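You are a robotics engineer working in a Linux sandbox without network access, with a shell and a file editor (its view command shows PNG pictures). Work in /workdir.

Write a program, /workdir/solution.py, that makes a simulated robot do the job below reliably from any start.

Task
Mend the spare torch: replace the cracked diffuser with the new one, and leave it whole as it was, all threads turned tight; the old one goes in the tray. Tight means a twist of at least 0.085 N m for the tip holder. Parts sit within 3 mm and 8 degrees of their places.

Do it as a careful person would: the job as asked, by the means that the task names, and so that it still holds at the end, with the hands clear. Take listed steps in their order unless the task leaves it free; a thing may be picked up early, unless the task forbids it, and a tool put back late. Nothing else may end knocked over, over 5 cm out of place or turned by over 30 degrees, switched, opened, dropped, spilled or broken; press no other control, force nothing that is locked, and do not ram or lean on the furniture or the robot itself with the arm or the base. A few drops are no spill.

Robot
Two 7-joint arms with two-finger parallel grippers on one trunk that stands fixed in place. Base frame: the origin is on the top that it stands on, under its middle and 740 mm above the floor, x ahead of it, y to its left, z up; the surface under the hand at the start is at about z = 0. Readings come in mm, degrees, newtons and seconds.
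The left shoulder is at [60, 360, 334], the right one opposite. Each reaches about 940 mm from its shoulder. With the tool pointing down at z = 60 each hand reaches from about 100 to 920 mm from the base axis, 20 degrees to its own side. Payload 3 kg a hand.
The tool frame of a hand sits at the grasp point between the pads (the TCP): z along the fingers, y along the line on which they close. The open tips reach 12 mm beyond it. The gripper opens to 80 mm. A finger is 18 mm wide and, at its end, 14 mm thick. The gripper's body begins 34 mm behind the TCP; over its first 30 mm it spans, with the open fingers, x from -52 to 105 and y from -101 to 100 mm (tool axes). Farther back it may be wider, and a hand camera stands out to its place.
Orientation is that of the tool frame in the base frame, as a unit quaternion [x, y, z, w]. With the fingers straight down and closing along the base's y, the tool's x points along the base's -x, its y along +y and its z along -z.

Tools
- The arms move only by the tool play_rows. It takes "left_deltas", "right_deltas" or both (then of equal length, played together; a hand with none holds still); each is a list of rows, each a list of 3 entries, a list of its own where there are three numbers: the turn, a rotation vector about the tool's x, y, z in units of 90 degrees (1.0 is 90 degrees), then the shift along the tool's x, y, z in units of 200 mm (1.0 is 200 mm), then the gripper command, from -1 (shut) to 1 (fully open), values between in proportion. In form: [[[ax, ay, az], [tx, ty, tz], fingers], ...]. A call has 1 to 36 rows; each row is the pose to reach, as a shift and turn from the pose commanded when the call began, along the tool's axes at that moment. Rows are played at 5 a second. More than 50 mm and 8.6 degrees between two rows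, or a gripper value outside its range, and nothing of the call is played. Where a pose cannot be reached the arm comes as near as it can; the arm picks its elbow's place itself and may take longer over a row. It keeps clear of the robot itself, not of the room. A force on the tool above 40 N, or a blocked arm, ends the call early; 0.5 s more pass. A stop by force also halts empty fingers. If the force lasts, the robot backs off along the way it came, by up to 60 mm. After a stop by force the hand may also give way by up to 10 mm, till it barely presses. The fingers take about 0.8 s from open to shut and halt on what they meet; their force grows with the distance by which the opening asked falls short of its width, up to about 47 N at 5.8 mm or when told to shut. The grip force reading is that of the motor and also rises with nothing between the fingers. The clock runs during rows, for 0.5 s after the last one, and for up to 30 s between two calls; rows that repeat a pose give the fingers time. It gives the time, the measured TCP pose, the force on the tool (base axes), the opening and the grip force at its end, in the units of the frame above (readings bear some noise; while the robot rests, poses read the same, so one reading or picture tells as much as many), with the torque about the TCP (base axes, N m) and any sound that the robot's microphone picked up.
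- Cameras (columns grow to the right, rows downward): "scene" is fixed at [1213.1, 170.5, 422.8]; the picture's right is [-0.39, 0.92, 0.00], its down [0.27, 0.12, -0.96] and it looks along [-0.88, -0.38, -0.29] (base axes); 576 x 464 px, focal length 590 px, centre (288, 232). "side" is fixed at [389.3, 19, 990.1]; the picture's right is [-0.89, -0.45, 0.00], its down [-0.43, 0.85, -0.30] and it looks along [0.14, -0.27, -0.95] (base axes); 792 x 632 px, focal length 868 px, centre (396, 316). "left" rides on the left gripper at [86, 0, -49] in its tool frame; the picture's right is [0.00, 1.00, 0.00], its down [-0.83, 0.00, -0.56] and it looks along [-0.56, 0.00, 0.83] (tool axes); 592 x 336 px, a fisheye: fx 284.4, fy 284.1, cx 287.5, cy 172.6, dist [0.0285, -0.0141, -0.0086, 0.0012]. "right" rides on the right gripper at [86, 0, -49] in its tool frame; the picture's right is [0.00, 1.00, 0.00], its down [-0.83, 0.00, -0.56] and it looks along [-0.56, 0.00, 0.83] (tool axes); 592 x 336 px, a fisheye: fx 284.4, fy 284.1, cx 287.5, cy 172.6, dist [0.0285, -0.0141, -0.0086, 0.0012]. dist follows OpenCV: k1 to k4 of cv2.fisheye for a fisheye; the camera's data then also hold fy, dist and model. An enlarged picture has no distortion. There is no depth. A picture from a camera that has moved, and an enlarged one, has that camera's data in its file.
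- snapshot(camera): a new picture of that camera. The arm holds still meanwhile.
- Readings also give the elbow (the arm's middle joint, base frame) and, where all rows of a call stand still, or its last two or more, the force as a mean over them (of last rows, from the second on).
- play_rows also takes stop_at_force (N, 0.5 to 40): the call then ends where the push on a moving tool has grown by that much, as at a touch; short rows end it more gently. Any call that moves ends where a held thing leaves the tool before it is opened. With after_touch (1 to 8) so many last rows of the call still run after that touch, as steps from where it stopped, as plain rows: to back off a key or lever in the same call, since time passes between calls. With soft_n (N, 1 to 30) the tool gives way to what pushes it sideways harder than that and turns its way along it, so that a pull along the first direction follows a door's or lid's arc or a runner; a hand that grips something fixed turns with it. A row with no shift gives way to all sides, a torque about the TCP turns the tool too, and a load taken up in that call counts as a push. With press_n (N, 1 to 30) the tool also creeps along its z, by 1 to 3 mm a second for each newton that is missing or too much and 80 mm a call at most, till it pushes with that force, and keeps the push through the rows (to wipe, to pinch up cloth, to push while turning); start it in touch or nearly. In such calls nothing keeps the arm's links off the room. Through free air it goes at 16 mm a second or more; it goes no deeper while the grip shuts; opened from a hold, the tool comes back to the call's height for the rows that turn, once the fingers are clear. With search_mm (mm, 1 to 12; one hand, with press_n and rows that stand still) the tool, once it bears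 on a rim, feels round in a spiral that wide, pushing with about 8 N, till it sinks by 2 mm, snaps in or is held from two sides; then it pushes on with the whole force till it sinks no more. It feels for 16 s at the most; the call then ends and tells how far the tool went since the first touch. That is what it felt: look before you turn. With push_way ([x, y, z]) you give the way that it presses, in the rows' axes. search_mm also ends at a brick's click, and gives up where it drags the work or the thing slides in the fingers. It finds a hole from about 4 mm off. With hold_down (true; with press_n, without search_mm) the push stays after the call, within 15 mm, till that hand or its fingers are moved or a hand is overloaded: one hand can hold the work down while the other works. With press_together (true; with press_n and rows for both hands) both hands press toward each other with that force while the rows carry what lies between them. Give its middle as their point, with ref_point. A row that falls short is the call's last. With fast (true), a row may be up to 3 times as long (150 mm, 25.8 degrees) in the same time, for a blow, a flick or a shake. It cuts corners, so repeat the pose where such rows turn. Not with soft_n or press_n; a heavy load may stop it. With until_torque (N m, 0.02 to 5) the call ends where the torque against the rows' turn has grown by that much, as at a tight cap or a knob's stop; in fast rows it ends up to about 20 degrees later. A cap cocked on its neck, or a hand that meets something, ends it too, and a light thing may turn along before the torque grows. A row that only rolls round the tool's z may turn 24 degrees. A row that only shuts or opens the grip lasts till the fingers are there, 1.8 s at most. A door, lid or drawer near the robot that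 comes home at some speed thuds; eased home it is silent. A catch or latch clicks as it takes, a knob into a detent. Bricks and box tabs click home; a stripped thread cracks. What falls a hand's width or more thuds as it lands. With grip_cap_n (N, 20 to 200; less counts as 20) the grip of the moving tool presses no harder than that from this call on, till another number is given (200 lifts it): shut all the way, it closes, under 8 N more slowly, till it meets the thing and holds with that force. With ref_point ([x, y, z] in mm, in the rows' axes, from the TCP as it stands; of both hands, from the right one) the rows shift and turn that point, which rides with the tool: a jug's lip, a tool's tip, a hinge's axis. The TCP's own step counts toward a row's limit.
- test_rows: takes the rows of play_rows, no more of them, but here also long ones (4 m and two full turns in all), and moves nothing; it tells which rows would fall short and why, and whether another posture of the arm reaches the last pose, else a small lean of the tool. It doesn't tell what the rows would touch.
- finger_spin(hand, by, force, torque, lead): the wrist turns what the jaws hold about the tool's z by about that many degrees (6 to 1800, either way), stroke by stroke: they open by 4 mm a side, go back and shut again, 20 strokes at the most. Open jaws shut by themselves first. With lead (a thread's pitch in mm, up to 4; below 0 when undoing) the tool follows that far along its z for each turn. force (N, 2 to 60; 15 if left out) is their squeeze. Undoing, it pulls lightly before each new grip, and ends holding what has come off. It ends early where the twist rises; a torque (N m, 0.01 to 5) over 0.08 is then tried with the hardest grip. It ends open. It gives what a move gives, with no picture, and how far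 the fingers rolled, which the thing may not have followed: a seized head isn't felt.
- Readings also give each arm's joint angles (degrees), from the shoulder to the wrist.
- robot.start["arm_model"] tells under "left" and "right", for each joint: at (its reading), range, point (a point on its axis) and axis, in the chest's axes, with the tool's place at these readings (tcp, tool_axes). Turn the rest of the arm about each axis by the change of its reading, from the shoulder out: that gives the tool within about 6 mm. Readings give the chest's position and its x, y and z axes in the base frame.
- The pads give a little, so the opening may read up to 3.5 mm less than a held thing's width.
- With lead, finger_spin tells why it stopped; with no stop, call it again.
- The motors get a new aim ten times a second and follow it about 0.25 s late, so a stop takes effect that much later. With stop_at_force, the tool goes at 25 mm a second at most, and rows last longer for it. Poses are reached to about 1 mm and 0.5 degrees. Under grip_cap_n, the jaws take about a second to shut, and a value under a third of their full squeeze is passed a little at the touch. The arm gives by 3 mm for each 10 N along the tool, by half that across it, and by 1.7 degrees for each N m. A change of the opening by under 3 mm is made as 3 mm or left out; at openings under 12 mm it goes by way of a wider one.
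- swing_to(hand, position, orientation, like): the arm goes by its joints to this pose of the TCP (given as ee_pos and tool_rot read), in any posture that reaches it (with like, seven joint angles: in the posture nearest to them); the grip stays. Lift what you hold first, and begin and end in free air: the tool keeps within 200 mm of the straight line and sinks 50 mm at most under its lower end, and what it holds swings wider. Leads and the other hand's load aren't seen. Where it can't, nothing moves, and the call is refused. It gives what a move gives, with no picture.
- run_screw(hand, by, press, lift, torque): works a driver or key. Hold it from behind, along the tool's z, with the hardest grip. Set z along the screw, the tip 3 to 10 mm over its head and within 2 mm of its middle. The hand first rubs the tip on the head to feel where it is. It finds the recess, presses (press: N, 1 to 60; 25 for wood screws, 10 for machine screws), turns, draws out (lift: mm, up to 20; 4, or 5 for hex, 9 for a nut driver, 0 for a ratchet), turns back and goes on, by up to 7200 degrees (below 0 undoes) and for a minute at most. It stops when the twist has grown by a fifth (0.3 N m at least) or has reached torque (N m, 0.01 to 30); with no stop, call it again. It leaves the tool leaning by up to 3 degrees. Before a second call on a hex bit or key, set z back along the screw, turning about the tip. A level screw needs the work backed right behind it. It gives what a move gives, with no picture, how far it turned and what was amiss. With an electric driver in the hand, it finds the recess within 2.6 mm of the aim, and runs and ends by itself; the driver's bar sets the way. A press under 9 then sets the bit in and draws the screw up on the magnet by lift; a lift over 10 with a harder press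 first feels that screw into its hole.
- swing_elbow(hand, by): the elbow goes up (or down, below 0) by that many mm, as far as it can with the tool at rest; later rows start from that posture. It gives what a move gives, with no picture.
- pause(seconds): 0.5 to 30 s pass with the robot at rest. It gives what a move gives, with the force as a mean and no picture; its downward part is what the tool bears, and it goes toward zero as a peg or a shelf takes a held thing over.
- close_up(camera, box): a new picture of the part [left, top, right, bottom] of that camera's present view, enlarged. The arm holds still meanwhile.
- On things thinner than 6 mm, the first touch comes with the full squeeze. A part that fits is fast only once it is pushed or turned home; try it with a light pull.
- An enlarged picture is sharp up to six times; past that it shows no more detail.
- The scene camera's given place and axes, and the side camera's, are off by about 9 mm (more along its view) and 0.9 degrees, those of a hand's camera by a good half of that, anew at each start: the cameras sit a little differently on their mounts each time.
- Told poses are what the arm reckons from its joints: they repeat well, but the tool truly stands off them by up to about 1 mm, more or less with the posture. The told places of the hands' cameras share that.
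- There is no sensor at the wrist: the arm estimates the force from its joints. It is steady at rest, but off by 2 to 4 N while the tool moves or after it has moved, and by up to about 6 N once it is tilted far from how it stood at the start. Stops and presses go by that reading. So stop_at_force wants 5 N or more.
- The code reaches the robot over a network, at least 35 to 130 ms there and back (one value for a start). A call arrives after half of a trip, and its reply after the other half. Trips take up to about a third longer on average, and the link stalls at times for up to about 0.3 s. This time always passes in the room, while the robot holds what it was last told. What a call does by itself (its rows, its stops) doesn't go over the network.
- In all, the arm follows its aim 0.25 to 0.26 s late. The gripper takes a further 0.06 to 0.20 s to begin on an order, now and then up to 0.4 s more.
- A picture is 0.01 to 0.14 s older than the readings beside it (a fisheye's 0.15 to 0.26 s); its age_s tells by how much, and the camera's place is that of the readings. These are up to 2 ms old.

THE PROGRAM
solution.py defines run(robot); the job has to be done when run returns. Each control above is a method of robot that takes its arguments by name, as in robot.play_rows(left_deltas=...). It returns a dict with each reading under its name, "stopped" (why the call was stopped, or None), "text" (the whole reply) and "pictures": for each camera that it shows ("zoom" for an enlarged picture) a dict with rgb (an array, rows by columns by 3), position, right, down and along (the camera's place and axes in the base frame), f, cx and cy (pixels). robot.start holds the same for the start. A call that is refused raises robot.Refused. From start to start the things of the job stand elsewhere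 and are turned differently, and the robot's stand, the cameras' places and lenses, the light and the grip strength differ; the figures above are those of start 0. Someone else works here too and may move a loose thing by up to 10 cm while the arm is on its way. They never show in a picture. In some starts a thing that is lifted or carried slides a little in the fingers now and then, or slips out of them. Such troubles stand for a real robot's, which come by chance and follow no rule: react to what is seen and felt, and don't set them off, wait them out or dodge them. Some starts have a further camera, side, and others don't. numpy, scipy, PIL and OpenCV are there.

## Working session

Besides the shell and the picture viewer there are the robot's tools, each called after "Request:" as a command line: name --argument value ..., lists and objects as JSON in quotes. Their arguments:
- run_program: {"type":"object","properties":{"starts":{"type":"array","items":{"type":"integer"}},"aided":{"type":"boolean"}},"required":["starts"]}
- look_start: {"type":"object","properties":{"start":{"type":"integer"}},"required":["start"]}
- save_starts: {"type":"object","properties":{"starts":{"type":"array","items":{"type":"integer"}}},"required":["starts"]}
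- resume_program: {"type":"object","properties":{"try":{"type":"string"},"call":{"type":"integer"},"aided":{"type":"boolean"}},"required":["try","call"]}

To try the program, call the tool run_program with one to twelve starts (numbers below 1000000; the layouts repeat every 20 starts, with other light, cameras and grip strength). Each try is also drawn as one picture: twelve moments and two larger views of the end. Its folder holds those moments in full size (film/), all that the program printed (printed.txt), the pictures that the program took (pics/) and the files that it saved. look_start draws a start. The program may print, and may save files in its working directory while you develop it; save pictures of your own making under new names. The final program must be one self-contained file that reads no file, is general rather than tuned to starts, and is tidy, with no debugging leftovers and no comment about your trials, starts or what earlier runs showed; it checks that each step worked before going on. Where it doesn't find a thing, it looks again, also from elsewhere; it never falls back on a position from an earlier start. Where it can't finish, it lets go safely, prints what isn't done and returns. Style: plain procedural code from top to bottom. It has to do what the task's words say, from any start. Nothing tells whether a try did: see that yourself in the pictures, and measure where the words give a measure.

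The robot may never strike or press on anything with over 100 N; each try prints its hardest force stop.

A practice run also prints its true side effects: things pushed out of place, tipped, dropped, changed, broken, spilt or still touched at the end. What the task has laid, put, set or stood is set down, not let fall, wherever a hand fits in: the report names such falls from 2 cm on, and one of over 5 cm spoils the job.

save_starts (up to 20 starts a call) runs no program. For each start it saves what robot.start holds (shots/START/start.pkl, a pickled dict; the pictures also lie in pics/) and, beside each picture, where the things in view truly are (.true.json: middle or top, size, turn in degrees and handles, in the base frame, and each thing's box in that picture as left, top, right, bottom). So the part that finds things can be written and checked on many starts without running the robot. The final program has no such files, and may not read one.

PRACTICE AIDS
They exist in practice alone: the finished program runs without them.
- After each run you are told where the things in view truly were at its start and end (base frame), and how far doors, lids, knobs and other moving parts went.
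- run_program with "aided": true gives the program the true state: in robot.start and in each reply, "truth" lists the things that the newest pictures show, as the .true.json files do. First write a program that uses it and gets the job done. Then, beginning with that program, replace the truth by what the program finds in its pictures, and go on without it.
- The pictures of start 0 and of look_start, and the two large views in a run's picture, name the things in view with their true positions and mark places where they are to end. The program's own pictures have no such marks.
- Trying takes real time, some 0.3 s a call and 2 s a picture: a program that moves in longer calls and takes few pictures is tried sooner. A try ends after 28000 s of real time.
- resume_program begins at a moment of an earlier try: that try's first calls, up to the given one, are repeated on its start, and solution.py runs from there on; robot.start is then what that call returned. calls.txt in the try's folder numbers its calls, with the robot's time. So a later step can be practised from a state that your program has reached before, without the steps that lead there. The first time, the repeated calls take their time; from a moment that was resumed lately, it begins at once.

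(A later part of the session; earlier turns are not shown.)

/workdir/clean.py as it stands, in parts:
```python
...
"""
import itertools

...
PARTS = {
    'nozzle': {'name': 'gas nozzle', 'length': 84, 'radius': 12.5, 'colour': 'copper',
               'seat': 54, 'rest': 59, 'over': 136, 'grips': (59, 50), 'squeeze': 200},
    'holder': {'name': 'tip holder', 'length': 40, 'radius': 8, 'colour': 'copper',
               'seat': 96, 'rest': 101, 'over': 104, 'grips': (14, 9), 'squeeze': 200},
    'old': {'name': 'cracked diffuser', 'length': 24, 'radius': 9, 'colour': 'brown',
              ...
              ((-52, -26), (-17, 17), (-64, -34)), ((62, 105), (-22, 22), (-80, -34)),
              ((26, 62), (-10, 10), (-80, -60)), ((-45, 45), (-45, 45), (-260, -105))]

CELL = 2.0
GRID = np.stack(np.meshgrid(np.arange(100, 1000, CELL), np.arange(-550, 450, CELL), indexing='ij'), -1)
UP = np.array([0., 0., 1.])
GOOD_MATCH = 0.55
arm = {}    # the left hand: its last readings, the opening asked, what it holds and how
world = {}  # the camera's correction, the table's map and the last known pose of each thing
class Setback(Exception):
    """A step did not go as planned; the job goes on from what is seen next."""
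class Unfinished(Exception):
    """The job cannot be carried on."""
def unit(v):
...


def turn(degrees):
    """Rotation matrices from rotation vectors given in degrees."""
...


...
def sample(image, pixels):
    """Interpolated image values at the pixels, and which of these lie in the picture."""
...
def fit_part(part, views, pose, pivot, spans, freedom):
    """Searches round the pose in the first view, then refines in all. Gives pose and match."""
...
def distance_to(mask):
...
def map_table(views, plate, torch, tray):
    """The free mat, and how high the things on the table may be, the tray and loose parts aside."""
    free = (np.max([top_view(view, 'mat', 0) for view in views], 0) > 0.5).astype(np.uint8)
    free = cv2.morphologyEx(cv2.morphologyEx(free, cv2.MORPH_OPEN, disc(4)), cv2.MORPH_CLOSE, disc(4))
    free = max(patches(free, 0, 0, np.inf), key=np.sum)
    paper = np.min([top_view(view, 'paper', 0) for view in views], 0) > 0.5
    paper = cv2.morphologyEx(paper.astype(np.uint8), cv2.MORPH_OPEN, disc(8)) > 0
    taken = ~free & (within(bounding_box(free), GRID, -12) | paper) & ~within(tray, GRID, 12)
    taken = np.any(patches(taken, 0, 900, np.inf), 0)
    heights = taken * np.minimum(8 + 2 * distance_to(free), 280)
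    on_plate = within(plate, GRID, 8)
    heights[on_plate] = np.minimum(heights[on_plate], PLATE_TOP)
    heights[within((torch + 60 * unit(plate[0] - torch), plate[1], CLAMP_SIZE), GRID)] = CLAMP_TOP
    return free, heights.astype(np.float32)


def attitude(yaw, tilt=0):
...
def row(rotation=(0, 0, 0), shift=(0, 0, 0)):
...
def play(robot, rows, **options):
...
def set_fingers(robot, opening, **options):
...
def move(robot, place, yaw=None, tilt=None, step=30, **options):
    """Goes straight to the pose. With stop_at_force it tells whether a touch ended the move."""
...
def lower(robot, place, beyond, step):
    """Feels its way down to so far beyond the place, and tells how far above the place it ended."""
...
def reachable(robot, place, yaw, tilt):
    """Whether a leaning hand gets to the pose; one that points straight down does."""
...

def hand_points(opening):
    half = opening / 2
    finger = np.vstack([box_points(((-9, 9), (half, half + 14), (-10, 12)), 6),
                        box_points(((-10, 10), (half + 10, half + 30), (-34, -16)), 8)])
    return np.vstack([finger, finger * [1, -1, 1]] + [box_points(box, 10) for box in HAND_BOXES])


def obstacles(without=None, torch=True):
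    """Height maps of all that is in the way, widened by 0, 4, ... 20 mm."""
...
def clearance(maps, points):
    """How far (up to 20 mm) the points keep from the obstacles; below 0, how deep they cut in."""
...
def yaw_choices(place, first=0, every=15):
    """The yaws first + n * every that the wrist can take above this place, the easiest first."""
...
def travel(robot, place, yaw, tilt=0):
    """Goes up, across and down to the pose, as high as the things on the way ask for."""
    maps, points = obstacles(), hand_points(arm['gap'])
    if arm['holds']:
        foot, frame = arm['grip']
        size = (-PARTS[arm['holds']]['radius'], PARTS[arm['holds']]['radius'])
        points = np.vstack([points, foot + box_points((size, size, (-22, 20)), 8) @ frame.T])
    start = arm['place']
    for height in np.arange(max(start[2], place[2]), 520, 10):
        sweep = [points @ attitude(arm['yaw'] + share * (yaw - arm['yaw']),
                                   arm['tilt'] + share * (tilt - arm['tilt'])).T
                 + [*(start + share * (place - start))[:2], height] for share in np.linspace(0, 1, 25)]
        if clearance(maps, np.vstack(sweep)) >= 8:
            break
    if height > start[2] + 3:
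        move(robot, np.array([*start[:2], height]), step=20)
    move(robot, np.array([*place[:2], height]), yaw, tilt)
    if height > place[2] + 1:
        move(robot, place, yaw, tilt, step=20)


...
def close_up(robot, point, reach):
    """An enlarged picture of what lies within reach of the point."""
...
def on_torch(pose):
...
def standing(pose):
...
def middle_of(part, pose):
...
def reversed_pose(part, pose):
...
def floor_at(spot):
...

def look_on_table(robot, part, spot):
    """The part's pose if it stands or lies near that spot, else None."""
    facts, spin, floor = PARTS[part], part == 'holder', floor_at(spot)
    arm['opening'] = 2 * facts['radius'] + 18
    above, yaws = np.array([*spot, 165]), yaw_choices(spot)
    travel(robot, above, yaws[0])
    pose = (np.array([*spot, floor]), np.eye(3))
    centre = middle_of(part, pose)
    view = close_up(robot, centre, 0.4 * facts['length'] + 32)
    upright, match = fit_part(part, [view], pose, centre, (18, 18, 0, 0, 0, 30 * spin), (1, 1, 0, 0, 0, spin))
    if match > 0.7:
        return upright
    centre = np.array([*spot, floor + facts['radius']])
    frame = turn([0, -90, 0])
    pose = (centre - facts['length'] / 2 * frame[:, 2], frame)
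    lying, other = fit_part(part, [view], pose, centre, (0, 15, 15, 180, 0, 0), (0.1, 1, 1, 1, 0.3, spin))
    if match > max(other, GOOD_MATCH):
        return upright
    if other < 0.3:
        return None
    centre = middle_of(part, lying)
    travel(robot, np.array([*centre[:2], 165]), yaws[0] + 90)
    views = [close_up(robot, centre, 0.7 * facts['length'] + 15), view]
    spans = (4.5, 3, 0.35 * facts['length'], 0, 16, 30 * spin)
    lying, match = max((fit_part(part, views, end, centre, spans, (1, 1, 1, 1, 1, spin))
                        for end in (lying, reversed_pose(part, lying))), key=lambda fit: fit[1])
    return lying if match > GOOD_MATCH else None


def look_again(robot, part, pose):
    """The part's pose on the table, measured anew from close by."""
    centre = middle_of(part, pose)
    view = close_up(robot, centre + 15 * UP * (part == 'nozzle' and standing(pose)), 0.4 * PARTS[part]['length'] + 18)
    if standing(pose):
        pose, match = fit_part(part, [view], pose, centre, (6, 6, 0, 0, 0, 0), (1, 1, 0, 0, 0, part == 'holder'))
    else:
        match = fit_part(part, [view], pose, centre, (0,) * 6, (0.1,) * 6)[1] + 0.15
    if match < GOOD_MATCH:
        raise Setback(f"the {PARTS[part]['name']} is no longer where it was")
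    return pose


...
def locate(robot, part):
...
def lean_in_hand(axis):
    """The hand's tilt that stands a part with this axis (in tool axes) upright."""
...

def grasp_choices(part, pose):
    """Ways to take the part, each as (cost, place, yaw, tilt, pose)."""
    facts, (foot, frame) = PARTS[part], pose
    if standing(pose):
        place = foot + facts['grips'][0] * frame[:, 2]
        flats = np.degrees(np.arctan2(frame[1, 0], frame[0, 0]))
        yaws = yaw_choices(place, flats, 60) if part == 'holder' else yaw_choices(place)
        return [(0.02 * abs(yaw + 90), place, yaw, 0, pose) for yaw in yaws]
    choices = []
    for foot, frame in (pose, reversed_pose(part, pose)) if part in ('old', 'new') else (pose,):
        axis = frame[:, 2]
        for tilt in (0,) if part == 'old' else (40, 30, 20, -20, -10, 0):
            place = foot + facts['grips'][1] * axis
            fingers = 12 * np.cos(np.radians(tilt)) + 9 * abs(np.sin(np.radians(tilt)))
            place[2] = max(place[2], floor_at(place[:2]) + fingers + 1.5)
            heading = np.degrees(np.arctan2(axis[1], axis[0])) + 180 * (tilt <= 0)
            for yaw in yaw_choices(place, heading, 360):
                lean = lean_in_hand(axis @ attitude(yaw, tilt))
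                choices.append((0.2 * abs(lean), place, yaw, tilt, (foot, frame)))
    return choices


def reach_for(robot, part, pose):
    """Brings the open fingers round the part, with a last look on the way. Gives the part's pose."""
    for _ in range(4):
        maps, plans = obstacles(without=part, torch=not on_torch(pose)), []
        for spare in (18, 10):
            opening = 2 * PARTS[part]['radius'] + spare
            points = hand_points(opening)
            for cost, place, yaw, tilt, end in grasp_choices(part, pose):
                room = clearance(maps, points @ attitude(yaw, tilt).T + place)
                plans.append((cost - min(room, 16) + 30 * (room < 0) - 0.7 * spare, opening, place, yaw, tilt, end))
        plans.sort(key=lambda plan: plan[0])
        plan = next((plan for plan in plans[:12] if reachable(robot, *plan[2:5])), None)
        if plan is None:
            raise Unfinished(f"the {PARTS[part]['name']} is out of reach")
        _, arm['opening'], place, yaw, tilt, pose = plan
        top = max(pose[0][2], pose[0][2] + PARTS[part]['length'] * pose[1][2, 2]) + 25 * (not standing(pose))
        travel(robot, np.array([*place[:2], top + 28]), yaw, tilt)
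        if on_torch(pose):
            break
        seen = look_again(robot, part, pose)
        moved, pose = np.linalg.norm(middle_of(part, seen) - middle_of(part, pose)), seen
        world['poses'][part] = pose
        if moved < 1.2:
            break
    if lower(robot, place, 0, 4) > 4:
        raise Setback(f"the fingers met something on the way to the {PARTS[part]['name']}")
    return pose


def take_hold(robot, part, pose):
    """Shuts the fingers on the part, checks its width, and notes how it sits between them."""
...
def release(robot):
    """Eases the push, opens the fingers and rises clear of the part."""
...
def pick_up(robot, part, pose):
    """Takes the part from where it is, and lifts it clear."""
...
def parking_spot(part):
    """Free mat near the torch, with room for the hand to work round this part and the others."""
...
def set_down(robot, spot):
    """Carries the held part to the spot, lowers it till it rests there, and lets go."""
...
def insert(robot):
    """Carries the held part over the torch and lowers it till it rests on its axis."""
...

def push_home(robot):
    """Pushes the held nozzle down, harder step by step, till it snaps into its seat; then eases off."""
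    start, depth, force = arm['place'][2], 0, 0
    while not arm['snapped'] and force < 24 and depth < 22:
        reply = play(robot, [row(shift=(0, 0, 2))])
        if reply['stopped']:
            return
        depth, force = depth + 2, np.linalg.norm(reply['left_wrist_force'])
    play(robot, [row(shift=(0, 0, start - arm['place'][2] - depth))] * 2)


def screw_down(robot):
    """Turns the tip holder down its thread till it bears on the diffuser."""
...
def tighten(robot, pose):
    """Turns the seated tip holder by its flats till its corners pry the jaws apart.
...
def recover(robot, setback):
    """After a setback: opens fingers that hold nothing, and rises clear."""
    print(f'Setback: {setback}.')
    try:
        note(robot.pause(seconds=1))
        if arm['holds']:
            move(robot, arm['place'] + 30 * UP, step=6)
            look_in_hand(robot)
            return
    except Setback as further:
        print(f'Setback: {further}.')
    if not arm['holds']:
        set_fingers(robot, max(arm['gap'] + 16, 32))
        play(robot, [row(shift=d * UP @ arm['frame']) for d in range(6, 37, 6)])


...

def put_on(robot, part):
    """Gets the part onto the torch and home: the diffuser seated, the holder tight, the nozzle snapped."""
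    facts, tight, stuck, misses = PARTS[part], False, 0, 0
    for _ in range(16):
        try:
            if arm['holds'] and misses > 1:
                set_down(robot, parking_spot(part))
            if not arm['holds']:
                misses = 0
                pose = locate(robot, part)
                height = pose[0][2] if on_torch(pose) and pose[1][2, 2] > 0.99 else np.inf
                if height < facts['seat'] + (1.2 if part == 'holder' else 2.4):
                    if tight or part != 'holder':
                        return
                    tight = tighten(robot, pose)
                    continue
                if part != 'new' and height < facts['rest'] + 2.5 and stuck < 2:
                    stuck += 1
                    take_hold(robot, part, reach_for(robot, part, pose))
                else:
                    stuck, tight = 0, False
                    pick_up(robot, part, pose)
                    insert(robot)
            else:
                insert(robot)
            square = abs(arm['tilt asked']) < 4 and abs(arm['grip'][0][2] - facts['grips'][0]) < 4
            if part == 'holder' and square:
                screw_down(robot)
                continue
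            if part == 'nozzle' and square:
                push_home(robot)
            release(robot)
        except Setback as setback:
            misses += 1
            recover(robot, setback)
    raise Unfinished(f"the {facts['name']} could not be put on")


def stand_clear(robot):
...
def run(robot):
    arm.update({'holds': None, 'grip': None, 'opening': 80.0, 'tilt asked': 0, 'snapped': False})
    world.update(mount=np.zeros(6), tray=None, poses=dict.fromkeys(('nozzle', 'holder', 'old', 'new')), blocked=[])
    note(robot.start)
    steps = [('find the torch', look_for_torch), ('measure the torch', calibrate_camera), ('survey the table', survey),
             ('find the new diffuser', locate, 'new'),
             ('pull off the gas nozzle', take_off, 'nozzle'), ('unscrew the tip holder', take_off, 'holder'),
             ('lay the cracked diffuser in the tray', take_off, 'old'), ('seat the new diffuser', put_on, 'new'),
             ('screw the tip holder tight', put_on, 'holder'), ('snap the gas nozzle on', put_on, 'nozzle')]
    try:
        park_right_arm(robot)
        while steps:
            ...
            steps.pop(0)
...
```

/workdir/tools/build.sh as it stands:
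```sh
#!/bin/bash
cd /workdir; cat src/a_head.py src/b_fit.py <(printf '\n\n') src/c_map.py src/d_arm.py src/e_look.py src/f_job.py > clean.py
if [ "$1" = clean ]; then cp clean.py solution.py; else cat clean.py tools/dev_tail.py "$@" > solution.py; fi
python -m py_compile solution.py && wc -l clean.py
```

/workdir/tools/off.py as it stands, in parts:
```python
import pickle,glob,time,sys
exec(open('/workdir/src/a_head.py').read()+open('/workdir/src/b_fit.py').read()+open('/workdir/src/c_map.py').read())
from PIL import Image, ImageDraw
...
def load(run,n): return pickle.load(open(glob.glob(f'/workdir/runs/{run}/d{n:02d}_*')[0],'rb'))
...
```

```bash
cd /workdir && cat > tools/ed.py <<'EOF'
def sub(p,a,b):
    s=open(p).read(); assert s.count(a)==1,(p,a,s.count(a)); open(p,'w').write(s.replace(a,b))
def subfn(p,name,new):
    s=open(p).read(); i=s.index(f'def {name}('); j=s.find('\n\n\n',i); j=len(s) if j<0 else j+1
    open(p,'w').write(s[:i]+new.strip('\n')+'\n'+s[j:])
A,B,C,D,E,F=['/workdir/src/'+n+'.py' for n in 'a_head b_fit c_map d_arm e_look f_job'.split()]
EOF
python - <<'EOF'
exec(open('tools/ed.py').read())
sub(A,"'grips': (14, 9)","'grips': (14, 11.5)")
sub(A,"((-45, 45), (-45, 45), (-260, -105))","((-50, 50), (-50, 50), (-275, -105))")
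sub(C,'''    heights = taken * np.minimum(8 + 2 * distance_to(free), 280)
''','''    toward = unit(torch - GRID)
    depth = sum(4 * sample(taken.T.astype(np.float32), (GRID + d * toward - GRID[0, 0]) / CELL)[0]
                for d in range(0, 170, 4))
    heights = taken * (8 + 1.6 * depth)
''')
sub(C,'''    """The free mat, and how high the things on the table may be, the tray and loose parts aside."""''',
'''    """The free mat, and how high the things on the table may be, the tray and loose parts aside.

    A thing is taken to rise steeply from the edge that faces the torch, as a propped-up leaflet does.
    """''')
sub(D,'''    if height > place[2] + 1:
        move(robot, place, yaw, tilt, step=20)
''','''    if clearance(maps, points @ attitude(yaw, tilt).T + place) < 4:
        if move(robot, place, yaw, tilt, step=4, stop_at_force=8):
            raise Setback('the hand met something on its way down')
    elif height > place[2] + 1:
        move(robot, place, yaw, tilt, step=20)
''')
subfn(E,'look_on_table','''
def look_on_table(robot, part, spot):
    """The part's pose if it stands or lies near that spot, else None."""
    facts, spin, floor = PARTS[part], part == 'holder', floor_at(spot)
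    arm['opening'] = 2 * facts['radius'] + 18
    yaw = yaw_choices(spot)[0]
    travel(robot, np.array([*spot, 165]), yaw)
    pose = (np.array([*spot, floor]), np.eye(3))
    centre = middle_of(part, pose)
    views = [close_up(robot, centre, 0.4 * facts['length'] + 32)]
    upright, match = fit_part(part, views, pose, centre, (18, 18, 0, 0, 0, 30 * spin), (1, 1, 0, 0, 0, spin))
    if match > 0.75:
        return upright
    centre, frame = np.array([*spot, floor + facts['radius']]), turn([0, -90, 0])
    pose = (centre - facts['length'] / 2 * frame[:, 2], frame)
    lying, other = fit_part(part, views, pose, centre, (0, 15, 15, 180, 0, 0), (0.1, 1, 1, 1, 0.3, spin))
    if max(match, other) < 0.3:
        return None
    centre = middle_of(part, lying if other > match else upright)
    travel(robot, np.array([*centre[:2], 165]), yaw + 90)
    views.insert(0, close_up(robot, centre, 0.7 * facts['length'] + 15))
    spans = (4.5, 3, 0.35 * facts['length'], 0, 16, 30 * spin)
    fits = [fit_part(part, views, end, middle_of(part, end), spans, (1, 1, 1, 1, 1, spin))
            for end in (lying, reversed_pose(part, lying))]
    fits.append(fit_part(part, views, upright, centre, (9, 9, 12, 0, 0, 30 * spin), (1, 1, 1, 0, 0, spin)))
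    pose, match = max(fits, key=lambda fit: fit[1])
    return pose if match > GOOD_MATCH else None
''')
sub(E,"pose, match = fit_part(part, [view], pose, centre, (6, 6, 0, 0, 0, 0)","pose, match = fit_part(part, [view], pose, centre, (6, 6, 0, 0, 0, 0)")
subfn(F,'grasp_choices','''
def grasp_choices(part, pose):
    """Ways to take the part, each as (cost, width, place, yaw, tilt, pose once gripped).

    Where there is little room the hand may lean, or close askew on a lying part, which turns it square.
    """
    facts, choices = PARTS[part], []
    if standing(pose):
        place = pose[0] + facts['grips'][0] * pose[1][:, 2]
        flats = np.degrees(np.arctan2(pose[1][1, 0], pose[1][0, 0]))
        yaws = yaw_choices(place, flats, 60) if part == 'holder' else yaw_choices(place)
        for yaw, tilt in itertools.product(yaws, (0,) if on_torch(pose) else (0, -15, 20, 40)):
            cost = 0.02 * abs(yaw + 90) + (14 + 0.1 * abs(tilt)) * (tilt != 0)
            choices.append((cost, 2 * facts['radius'], off_the_floor(place, tilt), yaw, tilt, pose))
        return choices
    ends = (pose, reversed_pose(part, pose)) if part in ('old', 'new') else (pose,)
    for (foot, frame), tilt, skew in itertools.product(ends, (40, 30, 20, 0, -10, -20), (0, -20, 20, -40, 40)):
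        axis, level = frame[:, 2], unit(frame[:, 2] * [1, 1, 0])
        middle = foot + facts['grips'][1] * axis
        place = off_the_floor(middle, tilt)
        place -= (place - middle) @ axis / (level @ axis) * level
        swing = turn(skew * UP)
        width = (2 * facts['radius'] + 26 * abs(swing[0, 1])) / swing[0, 0]
        heading = np.degrees(np.arctan2(axis[1], axis[0])) + skew + 180 * (tilt <= 0)
        for yaw in yaw_choices(place, heading, 360):
            lean = tilt if part == 'old' else lean_in_hand(swing @ axis @ attitude(yaw, tilt))
            cost = 0.2 * abs(lean) + (12 + 0.2 * abs(skew)) * (skew != 0)
            choices.append((cost, width, place, yaw, tilt, (middle + swing @ (foot - middle), swing @ frame)))
    return choices


def plan_grasps(part, pose):
    """The grasps as (cost, opening, place, yaw, tilt, pose once gripped), the roomiest untried one first."""
    maps, plans = obstacles(without=part, torch=not on_torch(pose)), []
    for (cost, width, place, yaw, tilt, gripped), spare in itertools.product(grasp_choices(part, pose), (18, 8)):
        opening = min(round(width + spare), 80)
        room = clearance(maps, hand_points(opening) @ attitude(yaw, tilt).T + place + 0.1 * UP)
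        tries = sum(np.linalg.norm([*place, yaw, tilt] - tried) < 8 for tried in world['tried'])
        cost += 20 * tries - min(room, 16) + 40 * (room < 0) - 0.7 * spare
        plans.append((cost, opening, place, yaw, tilt, gripped))
    return sorted(plans, key=lambda plan: plan[0])
''')
sub(F,'''def grasp_choices(''','''def off_the_floor(place, tilt):
    """The place, raised as far as the finger tips need at that tilt."""
    fingers = 12 * np.cos(np.radians(tilt)) + 9 * abs(np.sin(np.radians(tilt)))
    return np.array([*place[:2], max(place[2], floor_at(place[:2]) + fingers + 1.5)])


def grasp_choices(''')
subfn(F,'reach_for','''
def reach_for(robot, part, pose):
    """Brings the open fingers round the part, with a last look on the way. Gives its pose once gripped."""
    for _ in range(4):
        plan = next((plan for plan in plan_grasps(part, pose)[:20] if reachable(robot, *plan[2:5])), None)
        if plan is None:
            raise Unfinished(f"the {PARTS[part]['name']} is out of reach")
        _, arm['opening'], place, yaw, tilt, gripped = plan
        top = max(pose[0][2], pose[0][2] + PARTS[part]['length'] * pose[1][2, 2]) + 25 * (not standing(pose))
        try:
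            travel(robot, np.array([*place[:2], top + 28]), yaw, tilt)
        except Setback:
            world['tried'].append(np.array([*place, yaw, tilt]))
            raise
        if on_torch(pose):
            break
        seen = look_again(robot, part, pose)
        moved, pose = np.linalg.norm(middle_of(part, seen) - middle_of(part, pose)), seen
        world['poses'][part] = pose
        if moved < 1.2:
            gripped = pose if standing(pose) else gripped
            break
    if lower(robot, place, 0, 4) > 4:
        world['tried'].append(np.array([*place, yaw, tilt]))
        raise Setback(f"the fingers met something on the way to the {PARTS[part]['name']}")
    return gripped
''')
sub(F,"blocked=[])","blocked=[], tried=[])")
sub(D,"def hand_points(opening):","@functools.cache\ndef hand_points(opening):")
sub(A,"import itertools","import functools\nimport itertools")
sub(F,'''        set_fingers(robot, max(arm['gap'] + 16, 32))
        play(robot, [row(shift=d''','''        set_fingers(robot, max(arm['opening'], arm['gap'] + 10 * (arm['opening'] == 0)))
        play(robot, [row(shift=d''')
subfn(F,'put_on','''
def put_on(robot, part):
    """Gets the part onto the torch and home: the diffuser seated, the holder tight, the nozzle snapped."""
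    facts, fast, stuck, misses = PARTS[part], False, 0, 0
    for _ in range(16):
        try:
            if arm['holds'] and misses > 1:
                set_down(robot, parking_spot(part))
            if arm['holds']:
                insert(robot)
            else:
                pose, misses = locate(robot, part), 0
                height = pose[0][2] if on_torch(pose) and pose[1][2, 2] > 0.99 else np.inf
                seated = height < facts['seat'] + (1.2 if part == 'holder' else 2.4)
                if seated and (fast or part == 'new'):
                    return
                if seated and part == 'holder':
                    fast = tighten(robot, pose)
                    continue
                if part != 'new' and height < facts['rest'] + 2.5 and stuck < 2:
                    stuck += 1
                    take_hold(robot, part, reach_for(robot, part, pose))
                else:
                    stuck, fast = 0, False
                    pick_up(robot, part, pose)
                    insert(robot)
            square = abs(arm['tilt asked']) < 4 and abs(arm['grip'][0][2] - facts['grips'][0]) < 4
            if part == 'holder' and square:
                screw_down(robot)
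                continue
            if part == 'nozzle':
                fast = arm['snapped'] or square and push_home(robot)
            release(robot)
        except Setback as setback:
            misses += 1
            recover(robot, setback)
    raise Unfinished(f"the {facts['name']} could not be put on")
''')
subfn(F,'push_home','''
def push_home(robot):
    """Pushes the held nozzle down, harder step by step, and tells whether it snapped in or bore a firm push."""
    start, depth, force = arm['place'][2], 0, 0
    while not arm['snapped'] and force < 26 and depth < 24:
        reply = play(robot, [row(shift=(0, 0, 2))])
        if reply['stopped']:
            return True
        depth, force = depth + 2, np.linalg.norm(reply['left_wrist_force'])
    play(robot, [row(shift=(0, 0, start - arm['place'][2] - depth))] * 2)
    return arm['snapped'] or force >= 26
''')
EOF
tools/build.sh tools/x_drop.py
cat > tools/mc.py <<'EOF'
import pickle,time,sys
exec(open('/workdir/clean.py').read())
np.set_printoptions(precision=1,suppress=True,linewidth=200)
rng=np.random.default_rng(0); arm.update(holds=None)
from collections import Counter
for part,lie in (('nozzle',1),('holder',1),('new',1),('nozzle',0),('holder',0),('new',0)):
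  C=Counter(); bad=[]; t0=time.time()
  for s in (3,4,11,12):
    world.update(pickle.load(open(f'/workdir/runs/{sys.argv[1]}_start{s}/world.pkl','rb'))); world['tried']=[]
    T=world['torch']; f=PARTS[part]
    world['poses']={'nozzle':None,'holder':None,'old':None,'new':None}
    if part=='nozzle': world['poses']['holder']=(np.array([*T,96]),np.eye(3))
    H=obstacles(); n=0
    while n<20:
        r,a,h=rng.uniform(20,150),rng.uniform(0,360),rng.uniform(0,360)
        c=T+r*turn(a*UP)[:2,0]; fl=floor_at(c)
        fr=turn(h*UP)@turn([0,-90*lie,0]); foot=np.array([*c,fl+f['radius']*lie])-lie*f['length']/2*fr[:,2]
        pts=np.array([foot+k*fr[:,2]+f['radius']*turn(b*UP)[:,0]*0.9 for k in np.linspace(0,f['length']*lie,5) for b in range(0,360,60)]); pts[:,2]=fl+2
        if clearance(H,pts)<0: continue
        n+=1
        p=plan_grasps(part,(foot,fr))[0]; room=clearance(H,hand_points(p[1])@attitude(p[3],p[4]).T+p[2]+0.1*UP)
        skew=abs(np.degrees(np.arccos(np.clip(abs(p[5][1][:,2]@fr[:,2]),0,1))))>5
        k='blocked' if room<0 else 'skew' if skew else 'tilt' if not lie and p[4] else 'plain'; C[k]+=1
        if room<0: bad.append((round(r),round(room)))
  print(part,lie,dict(C),sorted(bad),'%.1fs'%((time.time()-t0)/80))
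EOF
python tools/mc.py 016
```

```text
1120 clean.py
nozzle 1 {'skew': 18, 'plain': 54, 'blocked': 8} [(34, -26), (67, -8), (77, -14), (89, -11), (97, -38), (111, -47), (131, -28), (136, -27)] 0.1s
holder 1 {'plain': 43, 'skew': 20, 'blocked': 17} [(35, -12), (36, -46), (36, -8), (40, -74), (41, -26), (52, -34), (56, -31), (62, -8), (64, -3), (68, -18), (68, -12), (70, -38), (71, -33), (76, -11), (81, -14), (128, -27), (138, -55)] 0.1s
new 1 {'plain': 56, 'blocked': 12, 'skew': 12} [(30, -37), (57, -8), (64, -12), (64, -8), (70, -17), (79, -37), (97, -9), (104, -10), (109, -34), (112, -13), (140, -2), (150, -67)] 0.1s
nozzle 0 {'plain': 71, 'tilt': 9} [] 0.2s
holder 0 {'blocked': 29, 'plain': 44, 'tilt': 7} [(24, -46), (28, -25), (28, -8), (30, -20), (30, -8), (31, -46), (32, -46), (32, -12), (33, -20), (36, -12), (39, -27), (40, -12), (42, -46), (43, -30), (48, -7), (51, -23), (52, -25), (52, -8), (55, -8), (56, -6), (59, -4), (97, -28), (109, -6), (114, -56), (117, -28), (117, -27), (125, -49), (135, -8), (142, -21)] 0.1s
new 0 {'plain': 57, 'blocked': 16, 'tilt': 7} [(21, -39), (22, -39), (25, -7), (26, -39), (26, -7), (29, -2), (32, -39), (32, -2), (38, -17), (49, -2), (52, -18), (57, -2), (58, -21), (63, -1), (100, -21), (147, -13)] 0.1s
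```

```bash
cd /workdir && ls && ls src tools && python3 --version && cat tools/build.sh && wc -l src/*.py
```

```text
__pycache__
clean.py
pics
runs
shots
solution.py
src
start0
tools
src:
a_head.py
b_fit.py
c_map.py
d_arm.py
e_look.py
f_job.py

tools:
aided1.py
aided2.py
base.py
build.sh
dev_tail.py
ed.py
exp3.py
lg.sh
mc.py
mont.py
mounts.pkl
off.py
pm.py
x_drop.py
x_test.py
Python 3.13.15
#!/bin/bash
cd /workdir; cat src/a_head.py src/b_fit.py <(printf '\n\n') src/c_map.py src/d_arm.py src/e_look.py src/f_job.py > clean.py
if [ "$1" = clean ]; then cp clean.py solution.py; else cat clean.py tools/dev_tail.py "$@" > solution.py; fi
python -m py_compile solution.py && wc -l clean.py
   56 src/a_head.py
  202 src/b_fit.py
   94 src/c_map.py
  181 src/d_arm.py
  204 src/e_look.py
  381 src/f_job.py
 1118 total
```

```bash
cd /workdir && cat src/a_head.py src/b_fit.py src/c_map.py
```

```text
"""Replaces the cracked diffuser of the spare torch, with the left arm and its hand camera.

Lengths are in mm, angles in degrees. A part's pose is (foot, frame): the middle of its bottom
face, and its axes with z from foot to top. The hand's attitude is (yaw, tilt): it points down at
tilt 0, and a positive tilt raises the camera's side.
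"""
import functools
import itertools

import cv2
import numpy as np
from scipy.optimize import least_squares
from scipy.spatial.transform import Rotation

# seat: the foot's height on the torch; rest: the same before it is screwed or pushed home;
# over: the top of what it goes over; grips: where it is held, above its foot, standing and lying.
PARTS = {
    'nozzle': {'name': 'gas nozzle', 'length': 84, 'radius': 12.5, 'colour': 'copper',
               'seat': 54, 'rest': 59, 'over': 136, 'grips': (59, 50), 'squeeze': 200},
    'holder': {'name': 'tip holder', 'length': 40, 'radius': 8, 'colour': 'copper',
               'seat': 96, 'rest': 101, 'over': 104, 'grips': (14, 11.5), 'squeeze': 200},
    'old': {'name': 'cracked diffuser', 'length': 24, 'radius': 9, 'colour': 'brown',
            'seat': 72, 'rest': 72, 'over': 104, 'grips': (21, 12), 'squeeze': 30},
    'new': {'name': 'new diffuser', 'length': 24, 'radius': 9, 'colour': 'white',
            'seat': 72, 'rest': 72, 'over': 104, 'grips': (21, 13), 'squeeze': 30},
}
PARTS['mouth'] = PARTS['nozzle']
THREAD_LEAD = 1.25
PLATE_SIZE, PLATE_TOP = np.array([160, 75]), 10
CLAMP_SIZE, CLAMP_TOP = np.array([140, 46]), 40
TRAY_SIZE, TRAY_FLOOR, TRAY_TOP = np.array([110, 85]), 4, 24

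# The hand camera's nominal place and axes (right, down, along), and the hand's boxes, in tool axes.
CAMERA_PLACE = np.array([86., 0, -49])
CAMERA_AXES = np.array([[0, 1, 0], [-0.8276, 0, -0.5613], [-0.5613, 0, 0.8276]]).T
HAND_BOXES = [((-26, 26), (-101, 101), (-65, -34)), ((-33, 33), (-103, 103), (-105, -65)),
              ((-52, -26), (-17, 17), (-64, -34)), ((62, 105), (-22, 22), (-80, -34)),
              ((26, 62), (-10, 10), (-80, -60)), ((-50, 50), (-50, 50), (-275, -105))]

CELL = 2.0
GRID = np.stack(np.meshgrid(np.arange(100, 1000, CELL), np.arange(-550, 450, CELL), indexing='ij'), -1)
UP = np.array([0., 0., 1.])
GOOD_MATCH = 0.55

arm = {}    # the left hand: its last readings, the opening asked, what it holds and how
world = {}  # the camera's correction, the table's map and the last known pose of each thing


class Setback(Exception):
    """A step did not go as planned; the job goes on from what is seen next."""


class Unfinished(Exception):
    """The job cannot be carried on."""


def unit(v):
    return v / np.maximum(np.linalg.norm(v, axis=-1, keepdims=True), 1e-9)


def turn(degrees):
    """Rotation matrices from rotation vectors given in degrees."""
    return Rotation.from_rotvec(np.radians(degrees)).as_matrix()


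def project(view, points):
    """Pixel positions of points given in the base frame."""
    x, y, z = np.moveaxis((points - view['eye']) @ view['axes'], -1, 0)
    if view['dist'] is None:
        scale = 1 / np.maximum(z, 1e-3)
    else:
        radius = np.hypot(x, y) + 1e-9
        angle = np.minimum(np.arctan2(radius, z), 1.4)
        scale = angle * np.polyval([*view['dist'][::-1], 1], angle ** 2) / radius
    return np.stack([x * scale, y * scale], -1) * view['focal'] + view['centre']


def sample(image, pixels):
    """Interpolated image values at the pixels, and which of these lie in the picture."""
    height, width = image.shape[:2]
    flat = pixels.reshape(-1, 2).astype(np.float32)
    padded = np.resize(flat, (len(flat) // 1024 + 1, 1024, 2))
    values = cv2.remap(image, padded, None, cv2.INTER_LINEAR, borderMode=cv2.BORDER_REPLICATE)
    values = values.reshape(-1, *image.shape[2:])[:len(flat)]
    inside = ((pixels >= 1) & (pixels <= [width - 2, height - 2])).all(-1)
    return values.reshape(pixels.shape[:-1] + image.shape[2:]), inside


def ramp(value, low, high):
    return np.clip((value - low) / (high - low), 0, 1)


def colour_map(rgb, colour):
    """How much each pixel looks like the named colour, from 0 to 1."""
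    r, g, b = np.moveaxis(np.log(cv2.GaussianBlur(rgb.astype(np.float32), (0, 0), 0.8) + 3), -1, 0)
    if colour == 'mat':
        return ramp(g - np.maximum(r, b), 0.05, 0.13) * ramp(g - b, 0.75, 0.6)
    if colour == 'blue':
        return ramp(b - r, 0.25, 0.4) * ramp(b - g, 0.0, 0.1)
    if colour == 'red':
        return ramp(r - g, 0.7, 0.9) * ramp(g - b, 0.45, 0.3)
    if colour == 'copper':
        return ramp(r - b, 0.3, 0.6) * ramp(g - b, 0.1, 0.3) * ramp(r - g, -0.25, -0.1)
    if colour == 'brown':
        return ramp(r - g, -0.02, 0.08) * ramp(r - g, 0.6, 0.45) * ramp(g, 4.8, 4.5)
    neutral = ramp(abs(r - g), 0.18, 0.1) * ramp(abs(b - g), 0.28, 0.18)
    return neutral * (ramp(g, 4.8, 5.0) if colour == 'paper' else ramp(g, 3.8, 4.15))


def round_part(profile, bores, hexagon=(0, 0)):
    """Edge samples of a turned part: its flanks, its rims and the edges of a hexagonal foot.

    profile holds (height, radius) from the bottom up, bores the bore radii of the bottom and
    top faces (None: no such face), hexagon the foot's height and half its width across flats.
    A fixed edge is a point, its tangent, its outward way and the normals of its two faces.
    """
    up = np.array([0., 0., 1.])
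    flanks, fixed = [], []
    hex_height, half = hexagon
    for (h0, r0), (h1, r1) in zip(profile, profile[1:]):
        for share in (np.arange(int((h1 - h0) / 1.5)) + 0.5) / max(int((h1 - h0) / 1.5), 1):
            flanks += [(h0 + share * (h1 - h0), r0 + share * (r1 - r0), (r1 - r0) / (h1 - h0), side)
                       for side in (-1, 1)]
    for (height, radius), bore, face in zip((profile[0], profile[-1]), bores, (-up, up)):
        for angle in np.linspace(0, 360, 0 if bore is None else int(4 * radius), endpoint=False):
            out, along = turn(angle * up)[:, :2].T
            fixed.append((radius * out + height * up, along, out + face, out, face))
            if bore:
                fixed.append((bore * out + height * up, along, face - out, face, face))
    for angle in range(30, 390, 60) if hex_height else ():
        out, along = turn(angle * up)[:, :2].T
        beside = turn((angle + 60) * up)[:, 0]
        for share in np.linspace(0.12, 0.88, 6):
            spot = half * (out + (2 * share - 1) * along / 3 ** 0.5)
            fixed.append((spot, along, out - up, out, -up))
            fixed.append((spot + hex_height * up, along, out + up, out, out))
            fixed.append((half * (out + along / 3 ** 0.5) + share * hex_height * up, up,
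                          out + beside, out, beside))
    return {'flanks': np.array(flanks).T, 'fixed': np.array(fixed).transpose(1, 0, 2)}


def outline(part, feet, frames, eye):
    """Edge points, their outward normals and their visibility for many poses of a part."""
    eyes = np.einsum('nij,ni->nj', frames, eye - feet)
    height, radius, slope, side = SHAPES[part]['flanks']
    cosine = (radius + slope * (eyes[:, 2:] - height)) / (np.hypot(eyes[:, :1], eyes[:, 1:2]) + 1e-6)
    angle = np.arctan2(eyes[:, 1:2], eyes[:, :1]) + side * np.arccos(np.clip(cosine, -1, 1))
    x, y, one = np.cos(angle), np.sin(angle), np.ones_like(angle)
    spots, tangents, outward, face_a, face_b = SHAPES[part]['fixed']
    rays = eyes[:, None] - spots
    across = np.cross(tangents, rays)
    across *= np.sign((across * outward).sum(-1, keepdims=True))
    points = np.concatenate([np.stack([radius * x, radius * y, height * one], -1), spots + 0 * rays], 1)
    normals = unit(np.concatenate([np.stack([x, y, -slope * one], -1), across], 1))
    facing = np.maximum((unit(rays) * face_a).sum(-1), (unit(rays) * face_b).sum(-1)) > 0.1
    back = frames.transpose(0, 2, 1)
    return points @ back + feet[:, None], normals @ back, np.concatenate([abs(cosine) < 0.95, facing], 1)


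def nearest_on_axis(pose, point):
    foot, frame = pose
    return foot + (point - foot) @ frame[:, 2] * frame[:, 2]


def displaced(pose, pivot, steps):
    """The pose after each step: shifts along the part's own axes, and turns about the pivot."""
    foot, frame = pose
    pivot = nearest_on_axis(pose, pivot)
    frames = frame @ turn(steps[:, 3:])
    slide = (foot - pivot) @ frame[:, 2] + steps[:, 2:3]
    return pivot + steps[:, :2] @ frame[:, :2].T + slide * frames[:, :, 2], frames


def smoothed(view, part, blur):
    """Log colours, blurred by so many mm, with the nearness of the part's colour as a fourth channel."""
    scale = view['pixels_per_mm']
    likeness = cv2.GaussianBlur(colour_map(view['rgb'], PARTS[part]['colour']), (0, 0), 0.3 * scale)
    likeness = cv2.dilate(likeness, cv2.getStructuringElement(cv2.MORPH_ELLIPSE, (2 * int(scale) + 3,) * 2))
    layers = np.dstack([np.log(view['rgb'].astype(np.float32) + 20), likeness])
    return cv2.GaussianBlur(layers, (0, 0), max(blur * scale, 0.6))


def edge_support(inner, outer):
    contrast = np.linalg.norm(inner[..., :3] - outer[..., :3], axis=-1)
    return contrast / (contrast + 0.15) * (0.15 + 0.85 * inner[..., 3])


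def coarse_poses(part, view, pose, pivot, spans, count=14):
    """The best distinct poses on a grid within the spans (three shifts, three turns)."""
    pitch = np.array([1.5] * 3 + [min(8, 300 / PARTS[part]['length'])] * 3)
    ranges = [np.arange(-(span // gap), span // gap + 1) * gap for span, gap in zip(spans, pitch)]
    steps = np.array(list(itertools.product(*ranges)))
    image = smoothed(view, part, 0.6)
    scores = []
    for chunk in np.array_split(steps, len(steps) // 1500 + 1):
        points, normals, visible = outline(part, *displaced(pose, pivot, chunk), view['eye'])
        inner, inside = sample(image, project(view, points - normals))
        outer, _ = sample(image, project(view, points + normals))
        scores.append(((edge_support(inner, outer) - 0.2) * visible * inside).sum(1))
    ranked = steps[np.argsort(-np.concatenate(scores))]
    best = [np.zeros(6)]
    while len(ranked) and len(best) < count:
        best.append(ranked[0])
        ranked = ranked[abs((ranked - ranked[0]) / pitch).max(1) > 2.5]
    feet, frames = displaced(pose, pivot, np.array(best))
    return list(zip(feet, frames))


def edge_offsets(part, view, image, pose, reach):
    """For each visible edge point: its index, normal, distance to the picture's edge, and strength."""
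    points, normals, visible = (a[0] for a in outline(part, pose[0][None], pose[1][None], view['eye']))
    offsets = np.arange(-reach - 0.3, reach + 0.31, 0.05)
    lines = points[:, None] + offsets[:, None] * normals[:, None]
    tangents = unit(np.cross(normals, view['eye'] - points))[:, None]
    values, inside = sample(image, project(view, np.array([lines + d * tangents for d in (-.5, -.25, 0, .25, .5)])))
    values, inside = values.mean(0), inside.all(0)
    offsets = offsets[6:-6]
    slope = np.linalg.norm(values[:, 8:-4, :3] - values[:, 4:-8, :3], axis=-1)
    support = edge_support(values[:, :-12], values[:, 12:])
    best = np.argmax(slope * (0.15 + values[:, :-12, 3]) * (1 - 0.5 * (offsets / reach) ** 2), 1)
    index = np.flatnonzero(visible & inside.all(1))
    return index, points[index], normals[index], offsets[best[index]], support[index, best[index]]


def refine_pose(part, views, images, pose, pivot, freedom):
    """Draws the model's edges onto the pictures' edges. Gives the pose and the share that matched."""
    for reach in (1.6, 1.6, 1.2, 0.8, 0.5, 0.5):
        found = [edge_offsets(part, view, image, pose, reach)[1:] for view, image in zip(views, images)]
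        points, normals, offsets, support = (np.concatenate(column) for column in zip(*found))
        if len(points) < 20:
            return pose, 0.0
        levers = np.radians(np.cross(points - nearest_on_axis(pose, pivot), normals))
        slopes = np.hstack([normals @ pose[1], levers @ pose[1]]) * freedom
        step, weights = np.zeros(6), support
        for _ in range(6):
            step = np.linalg.solve(slopes.T * weights @ slopes + 0.02 * np.eye(6), slopes.T * weights @ offsets)
            misses = offsets - slopes @ step
            weights = support / (1 + (misses / (0.25 * reach)) ** 2)
        feet, frames = displaced(pose, pivot, (step * freedom)[None])
        pose = feet[0], frames[0]
    return pose, float(np.mean(ramp(abs(misses), 0.35, 0.05) * ramp(support, 0.1, 0.3)))


def fit_part(part, views, pose, pivot, spans, freedom):
    """Searches round the pose in the first view, then refines in all. Gives pose and match."""
    images = [smoothed(view, part, 0.1) for view in views]
    fits = [refine_pose(part, views, images, start, pivot, np.array(freedom, float))
            for start in coarse_poses(part, views[0], pose, pivot, spans)]
    return max(fits, key=lambda fit: fit[1])


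SHAPES = {
    'nozzle': round_part([(0, 12.5), (60, 12.5), (84, 10)], (11, 8)),
    'mouth': round_part([(82, 10.2), (84, 10)], (None, 8)),
    'holder': round_part([(18, 4), (33, 4), (40, 2.2)], (None, 0), hexagon=(12, 7)),
    'old': round_part([(0, 9), (24, 9)], (4.5, 4.5)),
    'new': round_part([(0, 9), (24, 9)], (4.5, 4.5)),
}
def top_view(view, colour, height):
    """A picture's likeness to a colour, laid onto the grid at that height."""
    points = np.dstack([GRID, np.full(GRID.shape[:2], height)])
    values, inside = sample(colour_map(view['rgb'], colour), project(view, points))
    return values * inside * (unit(points - view['eye']) @ view['axes'][:, 2] > 0.4)


def disc(radius):
    return cv2.getStructuringElement(cv2.MORPH_ELLIPSE, (2 * int(radius / CELL) + 1,) * 2)


def distance_to(mask):
    return CELL * cv2.distanceTransform((~mask).astype(np.uint8), cv2.DIST_L2, 5)


def patches(likeness, bridge, smallest, largest):
    """Masks of the connected patches with an area (mm2) in the given range."""
    mask = cv2.morphologyEx((likeness > 0.5).astype(np.uint8), cv2.MORPH_CLOSE, disc(bridge))
    _, labels, stats, _ = cv2.connectedComponentsWithStats(mask)
    areas = stats[:, cv2.CC_STAT_AREA] * CELL ** 2
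    return [labels == k for k in range(1, len(areas)) if smallest <= areas[k] <= largest]


def mat_around(mask, mat):
    """The share of mat in a band round the patch."""
    mask = mask.astype(np.uint8)
    return mat[cv2.dilate(mask, disc(14)) > cv2.dilate(mask, disc(6))].mean()


def bounding_box(mask):
    """Middle, unit axes (the long one first) and sizes of the smallest rectangle round a patch."""
    middle, sizes, angle = cv2.minAreaRect(GRID[mask].astype(np.float32))
    axes = turn([0, 0, angle])[:2, :2].T
    order = np.argsort(sizes)[::-1]
    return np.array(middle), axes[order], np.array(sizes)[order]


def within(box, points, margin=0):
    middle, axes, sizes = box
    return (abs((points - middle) @ axes.T) <= sizes / 2 + margin).all(-1)


def find_box(view, colour, height, sizes):
    """The patch of that colour and size which lies on the mat, or None."""
    mat, found = top_view(view, 'mat', height), []
    for mask in patches(top_view(view, colour, height), 16, 0.5 * np.prod(sizes), 1.6 * np.prod(sizes)):
        box = bounding_box(mask)
        found.append((mat_around(mask, mat) - abs(np.log(box[2] / sizes)).sum(), box))
    score, box = max(found, key=lambda entry: entry[0], default=(0, None))
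    return box if score > 0.1 else None


def find_torch(view):
    """The blue plate's box and the place of the copper nozzle above it, or None."""
    plate = find_box(view, 'blue', PLATE_TOP, PLATE_SIZE)
    if plate is None:
        return None
    heights = PARTS['nozzle']['seat'] + np.linspace(0, PARTS['nozzle']['length'], 8)
    copper = np.mean([top_view(view, 'copper', height) for height in heights], 0)
    copper = cv2.GaussianBlur(copper, (0, 0), 8 / CELL) * within(plate, GRID, 5)
    return (plate, GRID.reshape(-1, 2)[copper.argmax()]) if copper.max() > 0.4 else None


def part_candidates(view, part, near):
    """Patches that may be the part, each as (rank, spot on the table), the likeliest first."""
    area = 2 * PARTS[part]['radius'] * PARTS[part]['length']
    mat, found = top_view(view, 'mat', 0), []
    for mask in patches(top_view(view, PARTS[part]['colour'], 0), 3, 0.2 * area, 3.5 * area):
        spot = GRID[mask].mean(0)
        spot += (view['eye'][:2] - spot) * PARTS[part]['length'] / 3 / view['eye'][2]
        found.append((np.linalg.norm(spot - near) + 400 * (1 - mat_around(mask, mat)), spot))
    return sorted(found, key=lambda entry: entry[0])


def map_table(views, plate, torch, tray):
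    """The free mat, and how high the things on the table may be, the tray and loose parts aside.

    A thing is taken to rise steeply from the edge that faces the torch, as a propped-up leaflet does.
    """
    free = (np.max([top_view(view, 'mat', 0) for view in views], 0) > 0.5).astype(np.uint8)
    free = cv2.morphologyEx(cv2.morphologyEx(free, cv2.MORPH_OPEN, disc(4)), cv2.MORPH_CLOSE, disc(4))
    free = max(patches(free, 0, 0, np.inf), key=np.sum)
    paper = np.min([top_view(view, 'paper', 0) for view in views], 0) > 0.5
    paper = cv2.morphologyEx(paper.astype(np.uint8), cv2.MORPH_OPEN, disc(8)) > 0
    taken = ~free & (within(bounding_box(free), GRID, -12) | paper) & ~within(tray, GRID, 12)
    taken = np.any(patches(taken, 0, 900, np.inf), 0)
    toward = unit(torch - GRID)
    depth = sum(4 * sample(taken.T.astype(np.float32), (GRID + d * toward - GRID[0, 0]) / CELL)[0]
                for d in range(0, 170, 4))
    heights = taken * (8 + 1.6 * depth)
    on_plate = within(plate, GRID, 8)
    heights[on_plate] = np.minimum(heights[on_plate], PLATE_TOP)
    heights[within((torch + 60 * unit(plate[0] - torch), plate[1], CLAMP_SIZE), GRID)] = CLAMP_TOP
    return free, heights.astype(np.float32)
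```

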